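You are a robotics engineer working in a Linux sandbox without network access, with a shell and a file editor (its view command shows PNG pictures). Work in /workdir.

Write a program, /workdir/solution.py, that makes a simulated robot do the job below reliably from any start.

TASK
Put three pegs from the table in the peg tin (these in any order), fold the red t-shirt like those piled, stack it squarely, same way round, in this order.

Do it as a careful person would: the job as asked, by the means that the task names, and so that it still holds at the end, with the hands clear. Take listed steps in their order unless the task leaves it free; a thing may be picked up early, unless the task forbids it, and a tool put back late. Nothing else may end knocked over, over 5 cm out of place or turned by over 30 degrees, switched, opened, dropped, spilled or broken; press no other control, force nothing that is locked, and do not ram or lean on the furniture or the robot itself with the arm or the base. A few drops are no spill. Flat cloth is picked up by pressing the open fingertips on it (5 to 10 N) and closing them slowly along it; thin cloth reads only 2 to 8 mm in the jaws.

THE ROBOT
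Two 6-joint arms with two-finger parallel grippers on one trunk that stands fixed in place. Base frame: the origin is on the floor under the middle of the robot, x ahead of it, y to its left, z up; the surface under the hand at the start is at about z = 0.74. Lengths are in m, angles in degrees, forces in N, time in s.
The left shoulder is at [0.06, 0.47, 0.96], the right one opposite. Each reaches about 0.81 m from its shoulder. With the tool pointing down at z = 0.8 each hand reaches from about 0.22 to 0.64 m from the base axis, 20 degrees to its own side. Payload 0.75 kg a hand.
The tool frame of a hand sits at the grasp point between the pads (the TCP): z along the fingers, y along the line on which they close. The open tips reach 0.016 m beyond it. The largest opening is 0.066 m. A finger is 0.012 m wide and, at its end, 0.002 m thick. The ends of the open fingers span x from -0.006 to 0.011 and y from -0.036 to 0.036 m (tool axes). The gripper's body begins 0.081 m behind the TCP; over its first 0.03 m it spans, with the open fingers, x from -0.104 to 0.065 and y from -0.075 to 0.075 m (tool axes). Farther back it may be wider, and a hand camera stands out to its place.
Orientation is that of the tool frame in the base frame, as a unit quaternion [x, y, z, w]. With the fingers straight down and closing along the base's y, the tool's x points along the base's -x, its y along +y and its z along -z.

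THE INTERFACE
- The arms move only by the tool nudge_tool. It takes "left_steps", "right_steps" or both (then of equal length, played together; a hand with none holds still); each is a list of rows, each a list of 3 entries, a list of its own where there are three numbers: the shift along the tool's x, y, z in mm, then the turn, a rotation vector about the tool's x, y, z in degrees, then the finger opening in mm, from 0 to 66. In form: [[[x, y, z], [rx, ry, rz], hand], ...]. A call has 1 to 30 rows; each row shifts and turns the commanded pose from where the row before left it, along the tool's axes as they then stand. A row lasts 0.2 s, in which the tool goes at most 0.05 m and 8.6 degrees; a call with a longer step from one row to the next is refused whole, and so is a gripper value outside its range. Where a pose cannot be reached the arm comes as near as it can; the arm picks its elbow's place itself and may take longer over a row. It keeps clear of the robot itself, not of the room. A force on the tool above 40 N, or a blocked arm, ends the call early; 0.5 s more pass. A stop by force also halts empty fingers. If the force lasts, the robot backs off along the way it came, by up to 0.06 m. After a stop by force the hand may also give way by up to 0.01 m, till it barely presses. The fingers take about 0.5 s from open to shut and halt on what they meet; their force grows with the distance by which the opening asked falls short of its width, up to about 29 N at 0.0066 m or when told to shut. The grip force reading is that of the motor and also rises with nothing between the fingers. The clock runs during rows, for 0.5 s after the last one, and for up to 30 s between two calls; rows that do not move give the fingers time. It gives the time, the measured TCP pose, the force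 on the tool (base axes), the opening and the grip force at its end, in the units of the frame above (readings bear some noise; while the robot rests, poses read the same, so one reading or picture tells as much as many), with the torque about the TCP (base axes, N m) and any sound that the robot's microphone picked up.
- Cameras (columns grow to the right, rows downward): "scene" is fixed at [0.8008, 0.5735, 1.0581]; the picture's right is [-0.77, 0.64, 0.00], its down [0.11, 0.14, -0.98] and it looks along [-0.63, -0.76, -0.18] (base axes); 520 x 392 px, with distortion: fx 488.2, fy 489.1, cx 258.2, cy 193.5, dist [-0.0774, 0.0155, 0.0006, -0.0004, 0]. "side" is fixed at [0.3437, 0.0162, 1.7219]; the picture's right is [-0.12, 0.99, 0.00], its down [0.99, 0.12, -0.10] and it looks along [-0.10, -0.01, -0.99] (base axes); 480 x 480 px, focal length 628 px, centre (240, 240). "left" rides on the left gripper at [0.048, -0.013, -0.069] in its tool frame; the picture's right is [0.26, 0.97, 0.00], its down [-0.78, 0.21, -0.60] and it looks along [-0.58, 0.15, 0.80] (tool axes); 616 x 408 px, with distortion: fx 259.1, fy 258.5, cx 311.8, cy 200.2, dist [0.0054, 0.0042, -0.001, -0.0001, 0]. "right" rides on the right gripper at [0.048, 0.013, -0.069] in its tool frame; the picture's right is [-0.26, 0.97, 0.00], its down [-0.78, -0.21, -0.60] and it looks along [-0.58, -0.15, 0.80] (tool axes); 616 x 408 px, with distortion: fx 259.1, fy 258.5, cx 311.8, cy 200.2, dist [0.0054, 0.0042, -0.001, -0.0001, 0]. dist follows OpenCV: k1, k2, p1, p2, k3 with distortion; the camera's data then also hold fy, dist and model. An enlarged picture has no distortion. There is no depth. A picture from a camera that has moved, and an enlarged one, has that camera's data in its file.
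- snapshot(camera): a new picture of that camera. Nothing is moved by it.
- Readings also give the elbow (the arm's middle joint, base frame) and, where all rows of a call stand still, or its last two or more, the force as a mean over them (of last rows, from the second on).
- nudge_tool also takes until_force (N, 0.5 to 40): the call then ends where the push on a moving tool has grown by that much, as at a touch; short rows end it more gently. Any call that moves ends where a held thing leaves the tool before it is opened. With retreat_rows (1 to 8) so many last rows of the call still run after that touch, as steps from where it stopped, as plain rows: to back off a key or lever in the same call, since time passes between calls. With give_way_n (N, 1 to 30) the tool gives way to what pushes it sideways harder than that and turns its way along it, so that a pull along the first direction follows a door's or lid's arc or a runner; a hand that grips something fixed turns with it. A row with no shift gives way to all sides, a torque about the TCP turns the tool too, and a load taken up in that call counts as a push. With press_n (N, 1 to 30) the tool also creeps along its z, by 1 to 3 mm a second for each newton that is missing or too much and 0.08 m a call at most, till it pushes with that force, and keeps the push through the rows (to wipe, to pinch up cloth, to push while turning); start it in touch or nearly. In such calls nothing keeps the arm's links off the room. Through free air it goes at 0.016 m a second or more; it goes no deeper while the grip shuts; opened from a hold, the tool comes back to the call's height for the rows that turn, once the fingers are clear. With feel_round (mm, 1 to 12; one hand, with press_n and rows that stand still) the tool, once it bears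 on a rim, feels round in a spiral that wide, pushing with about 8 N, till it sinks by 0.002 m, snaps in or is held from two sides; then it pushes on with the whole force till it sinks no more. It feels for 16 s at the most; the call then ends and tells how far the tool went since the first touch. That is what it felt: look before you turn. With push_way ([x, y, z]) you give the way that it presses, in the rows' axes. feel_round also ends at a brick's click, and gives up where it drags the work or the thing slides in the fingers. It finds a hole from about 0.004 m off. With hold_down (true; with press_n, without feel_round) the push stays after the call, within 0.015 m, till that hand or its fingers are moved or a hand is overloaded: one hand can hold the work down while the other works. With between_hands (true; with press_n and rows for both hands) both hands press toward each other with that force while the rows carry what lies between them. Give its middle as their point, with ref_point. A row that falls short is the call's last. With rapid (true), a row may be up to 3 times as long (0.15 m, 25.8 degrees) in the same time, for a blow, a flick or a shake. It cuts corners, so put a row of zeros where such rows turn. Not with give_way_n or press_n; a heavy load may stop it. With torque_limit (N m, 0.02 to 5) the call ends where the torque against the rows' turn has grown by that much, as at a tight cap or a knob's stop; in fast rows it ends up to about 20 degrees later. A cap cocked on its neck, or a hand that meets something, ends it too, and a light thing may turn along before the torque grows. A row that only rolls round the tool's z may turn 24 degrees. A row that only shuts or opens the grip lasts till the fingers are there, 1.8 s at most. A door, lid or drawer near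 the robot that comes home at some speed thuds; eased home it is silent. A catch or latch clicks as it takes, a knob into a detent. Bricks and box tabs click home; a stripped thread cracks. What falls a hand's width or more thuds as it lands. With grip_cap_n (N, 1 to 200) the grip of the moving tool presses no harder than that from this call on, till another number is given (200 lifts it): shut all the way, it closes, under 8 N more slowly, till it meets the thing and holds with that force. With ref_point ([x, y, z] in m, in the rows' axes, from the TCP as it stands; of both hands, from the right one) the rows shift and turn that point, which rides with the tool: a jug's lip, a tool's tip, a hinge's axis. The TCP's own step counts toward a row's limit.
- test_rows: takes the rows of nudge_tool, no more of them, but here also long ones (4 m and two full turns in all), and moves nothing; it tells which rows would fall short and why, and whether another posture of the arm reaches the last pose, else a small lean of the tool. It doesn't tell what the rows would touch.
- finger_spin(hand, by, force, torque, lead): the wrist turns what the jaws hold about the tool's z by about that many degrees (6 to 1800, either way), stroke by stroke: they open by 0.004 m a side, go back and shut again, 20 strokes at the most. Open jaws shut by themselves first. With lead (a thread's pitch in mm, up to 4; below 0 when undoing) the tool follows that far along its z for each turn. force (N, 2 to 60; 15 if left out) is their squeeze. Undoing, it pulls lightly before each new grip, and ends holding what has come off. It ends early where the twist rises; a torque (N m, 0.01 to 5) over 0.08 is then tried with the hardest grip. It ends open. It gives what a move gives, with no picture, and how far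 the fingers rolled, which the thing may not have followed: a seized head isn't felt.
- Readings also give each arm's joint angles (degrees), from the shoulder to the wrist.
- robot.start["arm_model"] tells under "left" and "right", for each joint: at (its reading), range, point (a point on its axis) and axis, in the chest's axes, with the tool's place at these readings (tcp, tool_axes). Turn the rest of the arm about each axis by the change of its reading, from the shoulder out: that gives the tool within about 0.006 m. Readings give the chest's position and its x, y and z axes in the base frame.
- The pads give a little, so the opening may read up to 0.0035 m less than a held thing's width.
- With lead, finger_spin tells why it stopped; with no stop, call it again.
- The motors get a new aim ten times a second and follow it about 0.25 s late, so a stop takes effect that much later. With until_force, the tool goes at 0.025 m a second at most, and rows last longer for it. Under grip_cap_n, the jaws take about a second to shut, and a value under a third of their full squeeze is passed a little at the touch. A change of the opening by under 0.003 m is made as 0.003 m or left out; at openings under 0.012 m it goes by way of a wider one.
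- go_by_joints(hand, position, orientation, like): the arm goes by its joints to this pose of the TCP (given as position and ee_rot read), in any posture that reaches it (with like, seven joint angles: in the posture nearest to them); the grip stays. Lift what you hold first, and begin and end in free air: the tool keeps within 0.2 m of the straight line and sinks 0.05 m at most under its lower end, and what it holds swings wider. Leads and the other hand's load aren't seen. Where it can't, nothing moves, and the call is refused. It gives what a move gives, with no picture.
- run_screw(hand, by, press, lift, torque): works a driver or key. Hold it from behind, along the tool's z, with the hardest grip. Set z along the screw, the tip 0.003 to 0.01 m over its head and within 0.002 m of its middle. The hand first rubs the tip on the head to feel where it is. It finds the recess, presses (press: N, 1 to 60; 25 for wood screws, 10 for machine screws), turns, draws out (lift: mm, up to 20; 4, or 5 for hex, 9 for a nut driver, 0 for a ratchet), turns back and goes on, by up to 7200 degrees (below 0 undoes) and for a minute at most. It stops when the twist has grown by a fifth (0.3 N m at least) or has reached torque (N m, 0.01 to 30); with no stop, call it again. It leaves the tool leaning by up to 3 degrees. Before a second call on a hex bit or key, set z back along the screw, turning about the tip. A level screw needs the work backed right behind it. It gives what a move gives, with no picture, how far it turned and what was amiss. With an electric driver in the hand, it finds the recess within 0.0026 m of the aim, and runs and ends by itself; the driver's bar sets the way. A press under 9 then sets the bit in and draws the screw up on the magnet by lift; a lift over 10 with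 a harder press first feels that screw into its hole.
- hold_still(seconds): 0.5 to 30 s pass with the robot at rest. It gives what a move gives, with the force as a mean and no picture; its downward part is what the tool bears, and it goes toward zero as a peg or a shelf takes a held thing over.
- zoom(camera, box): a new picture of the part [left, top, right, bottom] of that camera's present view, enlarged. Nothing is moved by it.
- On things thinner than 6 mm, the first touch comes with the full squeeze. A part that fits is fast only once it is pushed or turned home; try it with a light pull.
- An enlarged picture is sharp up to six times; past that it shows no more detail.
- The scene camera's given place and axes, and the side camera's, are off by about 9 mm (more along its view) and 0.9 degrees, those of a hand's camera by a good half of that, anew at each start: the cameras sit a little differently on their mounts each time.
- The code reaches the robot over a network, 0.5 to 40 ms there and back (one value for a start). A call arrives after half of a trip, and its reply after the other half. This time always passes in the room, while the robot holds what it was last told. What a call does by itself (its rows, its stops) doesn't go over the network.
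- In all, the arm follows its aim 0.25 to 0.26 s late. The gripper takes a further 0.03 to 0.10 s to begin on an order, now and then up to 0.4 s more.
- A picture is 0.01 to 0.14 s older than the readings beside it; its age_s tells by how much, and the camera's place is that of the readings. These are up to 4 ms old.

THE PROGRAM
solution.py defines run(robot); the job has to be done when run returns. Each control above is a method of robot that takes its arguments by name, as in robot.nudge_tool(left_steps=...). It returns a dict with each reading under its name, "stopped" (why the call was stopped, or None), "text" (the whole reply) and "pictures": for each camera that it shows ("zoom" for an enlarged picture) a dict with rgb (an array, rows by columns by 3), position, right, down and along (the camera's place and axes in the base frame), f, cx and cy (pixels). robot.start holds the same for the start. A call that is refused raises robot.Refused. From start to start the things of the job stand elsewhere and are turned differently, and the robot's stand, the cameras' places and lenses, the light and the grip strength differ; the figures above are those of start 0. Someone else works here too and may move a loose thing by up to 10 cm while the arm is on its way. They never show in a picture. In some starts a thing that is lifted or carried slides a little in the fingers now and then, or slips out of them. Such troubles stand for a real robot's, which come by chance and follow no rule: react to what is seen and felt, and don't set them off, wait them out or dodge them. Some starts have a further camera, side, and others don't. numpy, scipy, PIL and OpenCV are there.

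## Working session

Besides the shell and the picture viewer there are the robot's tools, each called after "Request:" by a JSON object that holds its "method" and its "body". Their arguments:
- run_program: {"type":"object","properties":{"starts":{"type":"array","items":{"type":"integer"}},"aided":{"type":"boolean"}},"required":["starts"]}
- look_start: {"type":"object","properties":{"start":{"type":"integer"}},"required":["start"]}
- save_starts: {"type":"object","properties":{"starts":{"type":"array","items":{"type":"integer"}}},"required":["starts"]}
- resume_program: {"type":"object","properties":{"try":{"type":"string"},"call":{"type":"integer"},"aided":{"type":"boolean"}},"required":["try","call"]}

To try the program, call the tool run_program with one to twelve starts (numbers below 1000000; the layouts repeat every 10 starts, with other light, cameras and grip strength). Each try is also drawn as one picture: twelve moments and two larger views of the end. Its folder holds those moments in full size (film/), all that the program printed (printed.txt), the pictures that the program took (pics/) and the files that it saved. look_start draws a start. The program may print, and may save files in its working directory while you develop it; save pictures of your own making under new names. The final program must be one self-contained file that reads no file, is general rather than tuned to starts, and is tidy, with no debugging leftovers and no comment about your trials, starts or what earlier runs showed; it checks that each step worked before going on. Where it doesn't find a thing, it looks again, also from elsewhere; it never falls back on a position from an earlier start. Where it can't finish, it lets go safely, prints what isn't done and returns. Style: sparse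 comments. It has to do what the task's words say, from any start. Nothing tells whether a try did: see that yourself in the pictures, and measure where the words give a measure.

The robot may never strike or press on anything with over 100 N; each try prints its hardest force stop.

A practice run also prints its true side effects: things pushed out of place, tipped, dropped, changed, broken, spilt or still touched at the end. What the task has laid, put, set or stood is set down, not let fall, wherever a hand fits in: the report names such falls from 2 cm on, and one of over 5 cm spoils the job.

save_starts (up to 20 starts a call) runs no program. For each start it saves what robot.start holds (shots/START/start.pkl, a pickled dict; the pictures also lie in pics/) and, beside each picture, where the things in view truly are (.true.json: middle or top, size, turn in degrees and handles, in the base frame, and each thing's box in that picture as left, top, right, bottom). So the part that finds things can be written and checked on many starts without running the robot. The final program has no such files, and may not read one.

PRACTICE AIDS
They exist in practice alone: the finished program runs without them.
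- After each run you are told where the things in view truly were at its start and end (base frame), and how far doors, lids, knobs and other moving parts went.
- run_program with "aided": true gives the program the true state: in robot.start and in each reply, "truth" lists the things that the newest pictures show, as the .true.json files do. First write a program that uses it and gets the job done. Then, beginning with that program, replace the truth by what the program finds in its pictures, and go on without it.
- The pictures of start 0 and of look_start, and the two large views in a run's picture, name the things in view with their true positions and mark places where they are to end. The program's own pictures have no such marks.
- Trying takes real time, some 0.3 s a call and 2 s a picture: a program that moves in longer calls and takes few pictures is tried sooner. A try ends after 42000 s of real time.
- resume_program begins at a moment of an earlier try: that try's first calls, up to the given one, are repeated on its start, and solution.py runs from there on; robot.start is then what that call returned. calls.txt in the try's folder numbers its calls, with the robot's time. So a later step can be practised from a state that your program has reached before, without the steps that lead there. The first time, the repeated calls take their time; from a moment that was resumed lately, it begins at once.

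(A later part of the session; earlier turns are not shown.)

```bash
cd /workdir; ls; wc -l src/*.py dev/*.py
```

```text
dev
pics
runs
shots
solution.py
src
start0
tmp
   300 src/a_core.py
   342 src/b_vision.py
   383 src/c_pegs.py
   477 src/d_shirt.py
    42 src/e_run.py
    63 dev/base0.py
    83 dev/base1.py
    13 dev/exp10.py
    68 dev/exp11.py
    25 dev/exp12.py
    16 dev/exp13.py
    10 dev/exp8.py
    55 dev/exp9.py
   112 dev/fake.py
     1 dev/ids.py
    37 dev/load.py
     9 dev/rate.py
    14 dev/sheet.py
    18 dev/show.py
    84 dev/spy.py
    16 dev/stages.py
   111 dev/vis0.py
  2279 total
```

```bash
cd /workdir; cat src/d_shirt.py
```

```text
# ---------------------------------------------------------------- the shirt

# Half the outline of a shirt that lies flat: along it from the collar's tips, and across.
HALF_SHIRT = np.array([(-0.007, 0), (0, 0.055), (-0.018, 0.07), (-0.046, 0.15), (-0.125, 0.22),
                       (-0.19, 0.19), (-0.175, 0.156), (-0.43, 0.156)])
SHIRT = np.r_[HALF_SHIRT[:0:-1] * [1, -1], HALF_SHIRT]
HEM, FLANK = HALF_SHIRT[-1]
COLLAR_X = 0.235


def shirt_depth(points):
    """How far inside the flat shirt's outline the points lie; below 0 outside."""
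    place = np.array([0.7, 0.0, 0.0])
    shape = filled(to_table(place, SHIRT))
    return sample(distance_to(~shape) - distance_to(shape), to_table(place, points))


SHIRT_POINTS = lattice(0.5, 0.52, 0.004) + [HEM / 2, 0]
SHIRT_DEPTH = shirt_depth(SHIRT_POINTS)


class Cloth:
    """The red shirt's outline, from above."""

    def __init__(self, views, area, z, level):
        red, count = share(views, "red", z)
        self.mask = ndimage.binary_fill_holes(largest(grow(grow((red > level) & area, 1), -1)))
        self.points = SPOTS[self.mask]
        if len(self.points) * CELL ** 2 < 0.008:
            raise GiveUp("the red shirt wasn't found")
        self.evidence = blur((2.0 * self.mask - 1) * (count > 0), 1.5)
        self.face_up = (share(views, "yellow", z)[0][grow(self.mask, -4)] > 0.5).sum() > 40

    def tip(self, direction, among=slice(None)):
        points = self.points[among]
        points = points if len(points) else self.points
        reach = points @ unit(direction)
        return points[reach > reach.max() - 0.003].mean(0)

    def corners(self):
        """The corners of the largest triangle in the outline."""
        hull = cv2.convexHull(np.float32(self.points))[:, 0].astype(float)
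        a, b = hull[:, None, None] - hull, hull[None, :, None] - hull
        area = a[..., 0] * b[..., 1] - a[..., 1] * b[..., 0]
        return hull[list(np.unravel_index(area.argmax(), area.shape))]

    def fit(self, place, part):
        """The place near this one at which that part of the flat shirt's outline fits best."""
        part = part & (abs(SHIRT_DEPTH) < 0.02)
        middle = SHIRT_POINTS[part].mean(0)
        fitted, _ = refine(self.evidence, SHIRT_POINTS[part] - middle, np.sign(SHIRT_DEPTH[part]),
                           np.r_[to_table(place, middle), place[2]])
        return np.r_[to_table(fitted, -middle), fitted[2]]

    def locate(self):
        """The place of the collar's middle, with the angle from the hem toward it."""
        u, v = SHIRT_POINTS.T
        weights = np.sign(SHIRT_DEPTH) * (abs(SHIRT_DEPTH) < 0.025) * np.where(u < 0.85 * HEM, 0.4, 1)
        middle = np.array([HEM / 2, 0])
        rough, _ = search(self.evidence, SHIRT_POINTS - middle, weights + 0.2 * (SHIRT_DEPTH > 0),
                          range(-180, 180, 10), norm(SPOTS - self.points.mean(0)) < 0.1, 4)
        rough = np.r_[to_table(rough, -middle), rough[2]]
        collar = self.fit(rough, (u > -0.07) & (abs(v) < 0.13))
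        hem = to_table(self.fit(rough, u < -0.24), [HEM, 0])
        return np.r_[collar[:2], bearing(collar[:2] - hem)]

    def misfit(self, place):
        """The area by which the outline differs from the flat shirt's, sleeves aside, as a share of that."""
        u, v = SHIRT_POINTS.T
        body = (abs(v) < FLANK - 0.005) | (u < -0.22)
        wrong = (2 * sample(np.float32(self.mask), to_table(place, SHIRT_POINTS)) - 1) * SHIRT_DEPTH < -0.003
        return (wrong & body).sum() / ((SHIRT_DEPTH > 0) & body).sum()

    def sleeves(self, place):
        """How far the shorter sleeve stands out from the body."""
        u, v = to_thing(place, self.points).T
        return min((side * v[u > -0.2]).max(initial=0) for side in (1, -1)) - FLANK


def dip(p, opening):
    """How far the lowest corner of the fingertips lies under the pose."""
    across, along, _ = frame(p)[1][2]
    return (0.0085 * abs(across) + opening / 2 * abs(along)) * UP


def shifted(p, xy, up=0.0):
    return p + np.r_[xy[0], xy[1], up, 0, 0, 0]


class Folder:
    """Spreads, folds and stacks the shirt."""

    def __init__(self, room):
        self.room, self.body = room, room.body
        self.middle = min(0.02, SPOTS[room.table, 1].max() - 0.25)
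        self.length, self.width = room.pile.length + 0.007, room.pile.width + 0.006
        self.beside = np.array([0.372, self.middle - 0.216, 8])
        self.cloth = self.place = None

    def make_room(self):
        room = self.room
        half = np.array([(0.2, 0.26), (0.66, 0.26), (0.74, 0.18)])
        room.park_tin(filled(np.r_[half, half[::-1] * [1, -1]] + [0, self.middle]) | room.pile_lane(self.beside))
        over = SPOTS[room.pile.mask, 1].max() - (self.middle - 0.24)
        if over > 0:
            room.seek_pile()
            room.slide_pile(room.pile.place + np.r_[(over + 0.035) * way(room.pile.place[2] - 90), 0], (0.03, 0.008, 10))

    def see(self, z=TABLE + 0.004, level=0.55):
        views = []
        for x, height in ((0.27, 1.07), (0.4, 1.04)):
            views += self.room.look_from({h: pose((x, self.middle + 0.14 * SIDE[h]), height, 0, -8) for h in HANDS})
        self.cloth = Cloth(views, self.room.table, z, level)

    def see_heap(self):
        room, views = self.room, []
        middle = self.cloth.points.mean(0)
        for turn in (0, -50):
            views += room.look_from({
                "left": pose(middle + 0.02 * way(turn), TABLE + 0.29, turn - 20, -20),
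                "right": pose((middle[0] + 0.002 * turn, middle[1] - 0.32), TABLE + 0.28, 80 + turn / 3, 0)})
        self.cloth = Cloth(views, room.table, TABLE + 0.006, 0.85)

    def outline(self):
        """The outline's points along and across the shirt."""
        return to_thing(self.place, self.cloth.points).T

    # ------------------------------------------------------------ taking hold and letting go

    def holds(self, hands=HANDS):
        return all(0.0011 < self.body.width(h) < 0.03 for h in hands)

    def stances(self, wishes, slack=0):
        """Poses like those wished for that are in reach and keep the hands apart."""
        arms = self.body.arm
        poses = {h: arms[h].stance(p, slack) for h, p in wishes.items()}
        if len(poses) < 2 or hand_gap(*poses.values()) > 0.04:
            return poses
        inward = unit((wishes["right"] - wishes["left"])[:2])
        choices = [[arms[h].stance(p + np.r_[0, 0, 0, turn, SIDE[h] * apart * inward])
                    for turn in range(-slack, slack + 1, 10) for apart in (0, 9, 18, 30)] for h, p in wishes.items()]
        choices = [[(0.4 * abs(q[3] - p[3]) + norm(q[4:]) + 1.5 * abs(q[4:] @ way(q[3] + 90)), q) for q in options]
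                   for options, p in zip(choices, wishes.values())]
        pairs = sorted(((a + b, p, q) for a, p in choices[0] for b, q in choices[1]), key=lambda pair: pair[0])
        _, *best = next((pair for pair in pairs if hand_gap(*pair[1:]) > 0.04), pairs[-1])
        return dict(zip(wishes, best))

    def pair(self, spots, z, yaws):
        """Poses for both hands over the spots, leant apart as far as is needed."""
        inward = bearing(spots["right"] - spots["left"])
        for apart in range(0, 48, 4):
            poses = {h: arm.eased(pose(spots[h], z, yaws[h], SIDE[h] * apart, inward))
                     for h, arm in self.body.arm.items()}
            if hand_gap(*poses.values()) > 0.045:
                break
        return poses

    def take(self, edges, bite, opening, slack=0, yaws=None, hover=0.035, floor=TABLE):
        """Pinches up the edges, each a point and the way into the cloth; gives the poses held in, or None."""
        body, held = self.body, {}
        yaws = yaws or {h: wrap(bearing(inward) + 90, body.arm[h].heading(edge), 180)
                        for h, (edge, inward) in edges.items()}
        poses = self.stances({h: pose(edge + bite * inward, floor, yaws[h])
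                              for h, (edge, inward) in edges.items()}, slack)
        for deeper in (0, 0.007, 0.014):
            starts, ends, wide = {}, {}, min(opening + 1.5 * deeper, OPEN / 1000)
            for h, (_, inward) in edges.items():
                if h not in held:
                    p = shifted(poses[h], deeper * inward + 0.005 * np.sin(200 * deeper) * way(poses[h][3]))
                    closing = way(p[3] + 90) * (way(p[3] + 90) @ inward) * wide / 2
                    starts[h] = shifted(p, -closing) + dip(p, wide)
                    ends[h] = shifted(p, -0.2 * closing) + dip(p, 0)
            over, grip = {h: p + hover * UP for h, p in starts.items()}, dict.fromkeys(starts, 1000 * wide)
            if deeper:
                body.move(leg({h: p + 0.01 * UP for h, p in over.items()}, speed=0.12), leg(over, grip, rows=3))
            elif not body.travel(over, grip, floor + hover + 0.07):
                return None
            self.pinch(starts, ends)
            held.update({h: p for h, p in ends.items() if self.holds([h])})
            if len(held) == len(edges):
                return {h: held[h] for h in edges}
        self.let_go(dict.fromkeys(edges, (0, 0)))
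        return None

    def pinch(self, starts, ends):
        """Presses the open fingertips down and shuts them, so that the outer one scoops up the edge."""
        body = self.body
        lag = {h: body.lag(h) for h in starts}
        press = {h: lag[h] - 0.0047 * (body.arm[h].radius(p) / 0.37) ** 1.3 * UP for h, p in starts.items()}
        body.move(leg({h: p + lag[h] + 0.01 * UP for h, p in starts.items()}, speed=0.12),
                  leg({h: p + press[h] for h, p in starts.items()}, speed=0.045))
        for _ in range(2):
            if body.move(leg({h: p + press[h] for h, p in ends.items()}, dict.fromkeys(ends, 0), rows=4),
                         leg({h: p + press[h] + 0.004 * UP for h, p in ends.items()}, rows=2)):
                break

    def let_go(self, onward):
        """Opens the hands and draws them on and up, so that what they held falls flat."""
        body = self.body
        here = {h: body.aim(h) for h in onward}
        grip = {h: min(1000 * body.width(h) + 19, OPEN) for h in onward}
        for _ in range(2):
            if body.move(leg({h: p + 0.004 * UP for h, p in here.items()}, grip, rows=2),
                         leg({h: shifted(p, onward[h], 0.014) for h, p in here.items()}, speed=0.07, rows=2),
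                         leg({h: shifted(p, onward[h], 0.085) for h, p in here.items()})):
                break

    def put_down(self, poses, onward):
        body = self.body
        body.move(leg({h: p + dip(p, 0) + body.lag(h) for h, p in poses.items()}, speed=0.08))
        held = self.holds(poses)
        self.let_go(onward)
        return held

    # ------------------------------------------------------------ spreading

    def spread(self):
        """Lays the shirt out flat and face down, with its collar toward the robot."""
        last = None
        for attempt in range(9):
            self.see()
            cloth = self.cloth
            self.place = place = cloth.locate()
            misfit, ahead = cloth.misfit(place), way(place[2])[0]
            body_flat = misfit < 0.015 + 0.004 * attempt
            if misfit > 0.27:
                last = "heap" if self.open_heap(swap=last is None) else last
            elif ahead * (1 if cloth.face_up else -1) < -0.3:
                last = "heap"
                if self.heap_aside():
                    self.see()
                    self.open_heap(swap=True)
            elif (body_flat and ahead < -0.98 and not cloth.face_up and cloth.sleeves(place) > 0.03 - 0.003 * attempt
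                  and abs(place[0] - COLLAR_X - 0.002) < 0.016 and abs(place[1] - self.middle) < 0.03):
                return
            else:
                ends = {"shoulders": self.shoulders(SHOULDER + 0.02 * (last == "shoulders")), "hem": self.hem_corners()}
                dull = "hem" if body_flat or last != "shoulders" else "shoulders"
                last = min(ends, key=lambda end: max(self.stretch(ends[end]), 0.7) + 0.02 * (end == dull))
                (self.spread_by_hem if last == "hem" else self.spread_by_shoulders)(ends[last])
        raise GiveUp("the shirt couldn't be laid out flat")

    def stretch(self, edges):
        return max(self.body.arm[h].radius(edge) for h, (edge, _) in edges.items())

    def sides(self):
        """For each hand, the sign of its side across the shirt, as it will lie face down."""
        return {h: SIDE[h] * (1 if self.cloth.face_up else -1) for h in HANDS}

    def shoulders(self, at):
        (u, v), edges = self.outline(), {}
        for h, side in self.sides().items():
            out = min(at, (side * v[u > -0.12]).max(initial=0.03) - 0.015)
            edges[h] = (to_table(self.place, [u[abs(v - side * out) < 0.006].max(initial=-0.1), side * out]),
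                        -way(self.place[2] + 20 * side))
        return edges

    def hem_corners(self):
        outward = {h: way(self.place[2] + 135 * side) for h, side in self.sides().items()}
        return {h: (self.cloth.tip(out, self.outline()[0] < -0.26), -out) for h, out in outward.items()}

    def line(self, place, span, z, yaws):
        return self.pair({h: to_table(place, [0, SIDE[h] * span / 2]) for h in HANDS}, z, yaws)

    def lay(self, held, length, span, end, travel, toe):
        """Hangs the shirt from the hands and lays it out, going that far along x to the end."""
        body, yaws = self.body, {h: -SIDE[h] * toe for h in HANDS}
        start, drag = end[0] - travel, abs(travel) - length

        def at(x, height):
            return self.line(np.r_[x, end[1], 0], span, TABLE + height, yaws)

        def on_slope(height):
            left = height - 0.025 + max(drag + 0.025, 0) * min(1, (height - 0.025) / 0.15)
            return at(end[0] - np.sign(travel) * min(left, abs(travel)), height)

        here = np.mean([p[0] for p in held.values()])
        lifted = here + np.clip(start - here, -0.22, 0.22)
        legs = [leg({h: p + 0.06 * UP for h, p in held.items()}, speed=0.15), leg(at((here + lifted) / 2, 0.2))]
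        turn = wrap(bearing((held["left"] - held["right"])[:2]) - 90)
        if abs(turn) > 35:
            legs[1:] = [leg(self.line(np.r_[0.4, end[1], turn / 2], min(span, 0.24), TABLE + 0.24,
                                      {h: (held[h][3] + yaws[h]) / 2 for h in HANDS})), leg(at((0.4 + lifted) / 2, 0.3))]
        down = [leg(on_slope(height)) for height in (length - 0.03, 0.175, 0.1, 0.05, 0.025)]
        body.move(*legs, leg(at(lifted, length + 0.06)), leg(at(start, length + 0.06)),
                  leg(at(start, length + 0.03), rows=3))
        body.move(*down)
        return self.put_down(at(end[0], 0.008), {h: (0.022 * np.sign(travel), 0.008 * SIDE[h]) for h in HANDS})

    def lay_away(self, held):
        return held and self.lay(held, 0.39, 0.284, (COLLAR_X + 0.41, self.middle), 0.41, 35)

    def spread_by_hem(self, edges):
        return self.lay_away(self.take(edges, 0.02, 0.034, 20))

    def spread_by_shoulders(self, edges):
        held = self.take(edges, 0.018, 0.032, 40)
        if held:
            span = norm((held["left"] - held["right"])[:2]) + 0.003
            self.lay(held, 0.35, span, (COLLAR_X + 0.052 + 0.55 * (span / 2 - 0.13), self.middle), -0.4, 70)

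    def heap_aside(self):
        """Gathers the shirt up on the left, with its hem toward the robot."""
        held = self.take(dict(zip(HANDS[::-1], self.hem_corners().values())), 0.02, 0.034, 20)
        return held and self.lay(held, 0.39, 0.24, (0.3, self.middle + 0.11), -0.13, 50)

    def open_heap(self, swap):
        """Hangs the heap from two of its corners; with swap, from the near ones, each in the other hand."""
        self.see_heap()
        corners, middle = self.cloth.corners(), self.cloth.points.mean(0)
        pairs = [dict(zip(HANDS, ((p, unit(middle - p)) for p in sorted(two, key=lambda p: -p[1]))))
                 for two in combinations(corners, 2)]
        if swap:
            edges = min(pairs, key=lambda e: e["left"][0][0] + e["right"][0][0])
        else:
            edges = min(pairs, key=lambda e: abs(norm(e["left"][0] - e["right"][0]) - 0.26)
                        + 5 * max(self.stretch(e), 0.68))
        yaw = bearing(edges["right"][0] - edges["left"][0]) + 90
        held = self.take(edges, 0.025, 0.045, 40, dict.fromkeys(HANDS, yaw), 0.06)
        if held and swap:
            spots = self.lay_in_line(held, yaw)
            for _ in range(2):
                self.see()
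                edges = {h: (self.cloth.tip(way(out), norm(self.cloth.points - spots[was]) < 0.08), -way(out))
                         for h, was, out in (("left", "right", -55), ("right", "left", -125))}
                held = self.take(edges, 0.022, 0.036, 40, {"left": -115, "right": -35})
                if held:
                    break
        self.lay_away(held)
        return bool(held)

    def lay_in_line(self, held, yaw):
        """Lays the held corners one behind the other, where each hand reaches both; gives their spots."""
        spots = {"left": np.array([0.275, -0.01]), "right": np.array([0.505, -0.01])}
        ends = self.stances({h: pose(spots[h], TABLE + 0.008, min(held[h][3] + 80 - yaw, 85)) for h in HANDS}, 30)

        def on_the_way(t, up):
            poses = {h: held[h] + t * (ends[h] - held[h]) for h in HANDS}
            across = (poses["left"] - poses["right"])[:2]
            wider = max(0.21 + 0.03 * t - norm(across), 0) / 2 * unit(across)
            return leg({h: shifted(p, SIDE[h] * wider, up) for h, p in poses.items()})

        self.body.move(leg({h: p + 0.03 * UP for h, p in held.items()}, speed=0.15),
                       *[on_the_way(t, 0.08) for t in (0, 0.33, 0.67)],
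                       leg({h: p + 0.07 * UP for h, p in ends.items()}),
                       leg({h: p + 0.012 * UP for h, p in ends.items()}, speed=0.12))
        self.put_down(ends, dict.fromkeys(HANDS, (0, 0)))
        return spots

    # ------------------------------------------------------------ folding

    def lay_over(self, held, spots, height, sweep, yaws=None):
        """Lays the held edges over to the spots, in an arc too low to drag the rest along."""
        half = {h: norm(spots[h] - p[:2]) / 2 for h, p in held.items()}
        ends = self.stances({h: pose(spots[h], TABLE + height, yaws[h] if yaws else p[3]) for h, p in held.items()})

        def at(t, trail):
            rise = {h: max(min((1 - abs(2 * t - 1)) * half[h] + 0.014, 0.9 * half[h] + 0.004), height * (t > 0.5))
                    for h in held}
            return leg({h: raised(p + t * (ends[h] - p), TABLE + rise[h] + trail) + dip(ends[h], 0)
                        for h, p in held.items()}, speed=0.15, rows=2)

        self.body.move(at(0.02, 0.016), at(0.2, 0.016), at(0.42, 0.016), at(0.6, 0.008), at(0.8, 0), at(1, 0.008))
        return self.put_down(ends, {h: sweep * unit(spots[h] - p[:2]) for h, p in held.items()})

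    def fold_side(self, hand, part):
        """Folds in what lies farthest out there on that hand's side; False if little does."""
        side, half = -SIDE[hand], self.width / 2 - NARROWER[part]
        along, out = way(self.place[2]), side * way(self.place[2] + 90)
        u, v = self.outline()
        if part == "sleeve":
            edge = self.cloth.tip(out + 0.2 * along, u > -0.23)
        elif part == "hem":
            edge = self.cloth.tip(out, abs(u - u[side * v > half + 0.02].min(initial=0) - UP_HEM) < 0.004)
        else:
            edge = self.cloth.tip(out)
        flap = (edge - self.place[:2]) @ out - half
        if flap < 0.026:
            return False
        bite = min(0.017, flap / 2)
        held = self.take({hand: (edge, -out)}, bite, bite + 0.015, 10)
        if held:
            grip = held[hand][:2]
            self.lay_over(held, {hand: grip - 2 * max((grip - self.place[:2]) @ out - half, 0.008) * out}, 0.016, 0.03)
        self.see()
        return True

    def ends(self, sign, inset):
        """Two points on the collar's (1) or the other (-1) end of the outline, with the way in."""
        u, v = self.outline()
        end = abs((sign * u).max() - sign * u - 0.055) < 0.02
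        edges = {}
        for h in HANDS:
            at = -SIDE[h] * (np.percentile(-SIDE[h] * v[end], 99) - inset)
            edges[h] = (to_table(self.place, [sign * (sign * u[abs(v - at) < 0.008]).max(), at]),
                        -sign * way(self.place[2]))
        return edges

    def fold_hem(self):
        """Lays the hem over onto the shoulders."""
        held = self.take(self.ends(-1, 0.018), 0.024, 0.04, 50)
        if not held:
            return False
        span = norm((held["left"] - held["right"])[:2])
        grip = np.mean([to_thing(self.place, p[:2])[0] for p in held.values()])
        spots = {h: to_table(self.place, [HEM - grip - SHORT, -SIDE[h] * span / 2]) for h in HANDS}
        return self.lay_over(held, spots, 0.024, 0.022, {h: -SIDE[h] * 90 for h in HANDS})

    def fold(self):
        for hand in HANDS:
            for part in PARTS:
                self.fold_side(hand, part)
        if abs(self.outline()[1]).max() > self.width / 2 + 0.025 + 0.1 * (len(PARTS) < 2):
            raise GiveUp("the shirt's sides didn't stay folded in")
        if WAY == 7:
            for _ in range(2):
                self.fold_hem()
                self.see(TABLE + 0.01, 0.7)
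                if np.ptp(self.outline()[0]) < self.length + 0.04:
                    return
            raise GiveUp("the shirt's hem wasn't folded over")

    # ------------------------------------------------------------ stacking

    def stack(self, floor=TABLE):
        """Takes the folded shirt by its shoulders, hangs it and lays it on the pile, face up."""
        body, pile = self.body, self.room.pile
        toe = {h: wrap(self.place[2] + 90 - SIDE[h] * 30, -90, 180) for h in HANDS}
        held = self.take(self.ends(1, INSET), BITE, BITE + 0.017, 20, toe, 0.05, floor)
        if not held:
            return False
        u, v = self.outline()
        length = np.percentile(u, 99.7) - np.percentile(u, 0.3)
        chest = u > u.max() - self.length
        middle = [np.percentile(u, 99.7) - (length if WAY == 7 else self.length - 0.004) / 2,
                  np.percentile(v[chest], [3, 97]).mean()]
        grips = {h: (to_thing(self.place, p[:2]) - middle) * [1, -1] + [0, 0.001 * SIDE[h]] for h, p in held.items()}
        end = np.mean([grip[0] for grip in grips.values()])
        hang = np.mean([to_thing(self.place, p[:2])[0] for p in held.values()]) - np.percentile(u, 0.3)
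        yaws = {h: pile.place[2] - 90 + SIDE[h] * TOE for h in HANDS}

        def at(back, height):
            return self.pair({h: to_table(pile.place, grip - [back, 0]) for h, grip in grips.items()},
                             pile.z + height, yaws)

        along = way(self.place[2])
        if WAY == 7:
            lift, first = ((0.01, 0.05), (0.08, 0.15), (0.1, hang + 0.09)), hang + DRAG
            down = [(t * first, t * hang + up) for t, up in ((0.9, 0), (0.5, 0), (0.2, 0.01), (0, 0.04))]
        else:
            lift, top = ((0.02, 0.05), (0.16, 0.24), (0.2, hang + 0.085)), end + self.length / 2
            first = top - (hang - top - 0.016) - DRAG
            down = [(first + 0.03, hang - 0.03), (top + 0.008, top + 0.016)]
            down += [(t * top, t * top + up) for t, up in ((0.8, 0.02), (0.2, 0.024), (0, 0.042))]
        down = [leg(at(*point), speed=0.15) for point in down]
        lift = [{h: shifted(p, -ahead * along, up) for h, p in held.items()} for ahead, up in lift]
        lift[-1] = self.pair({h: p[:2] for h, p in lift[-1].items()}, lift[-1]["left"][2], dict.fromkeys(HANDS, -90))
        body.move(*[leg(poses, speed=0.18) for poses in lift],
                  leg(at(first, hang + 0.045), speed=0.18), leg(at(first, hang + 0.02), rows=3))
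        body.move(*down)
        return self.put_down(at(0, 0.024), dict.fromkeys(HANDS, 0.85 * BITE * way(pile.place[2])))

    def see_stack(self):
        """How far the shirt stands out over each of the pile's four edges."""
        room, pile = self.room, self.room.pile
        views = []
        for turn in (-35, 35):
            views += room.look_from({"right": room.lookout("right", pile.place, turn), "left": room.stand_by(pile.place)})
        views += room.look_from({"right": pose(pile.place[:2] + 0.02, TABLE + 0.33, 0, -18)})
        self.cloth = Cloth(views, room.table, pile.z + 0.012, 0.7)
        points = to_thing(pile.place, self.cloth.points)
        return np.r_[points.max(0), -points.min(0)] - np.tile([self.length, self.width], 2) / 2


SHOULDER, UP_HEM, SHORT, WAY, INSET, BITE, TOE, DRAG = 0.135, 0.03, 0.028, 7, 0.02, 0.036, 25, 0.012
NARROWER = {"sleeve": 0.006, "hem": 0.009, "rest": 0.012}
PARTS = ("sleeve", "hem", "rest")
```

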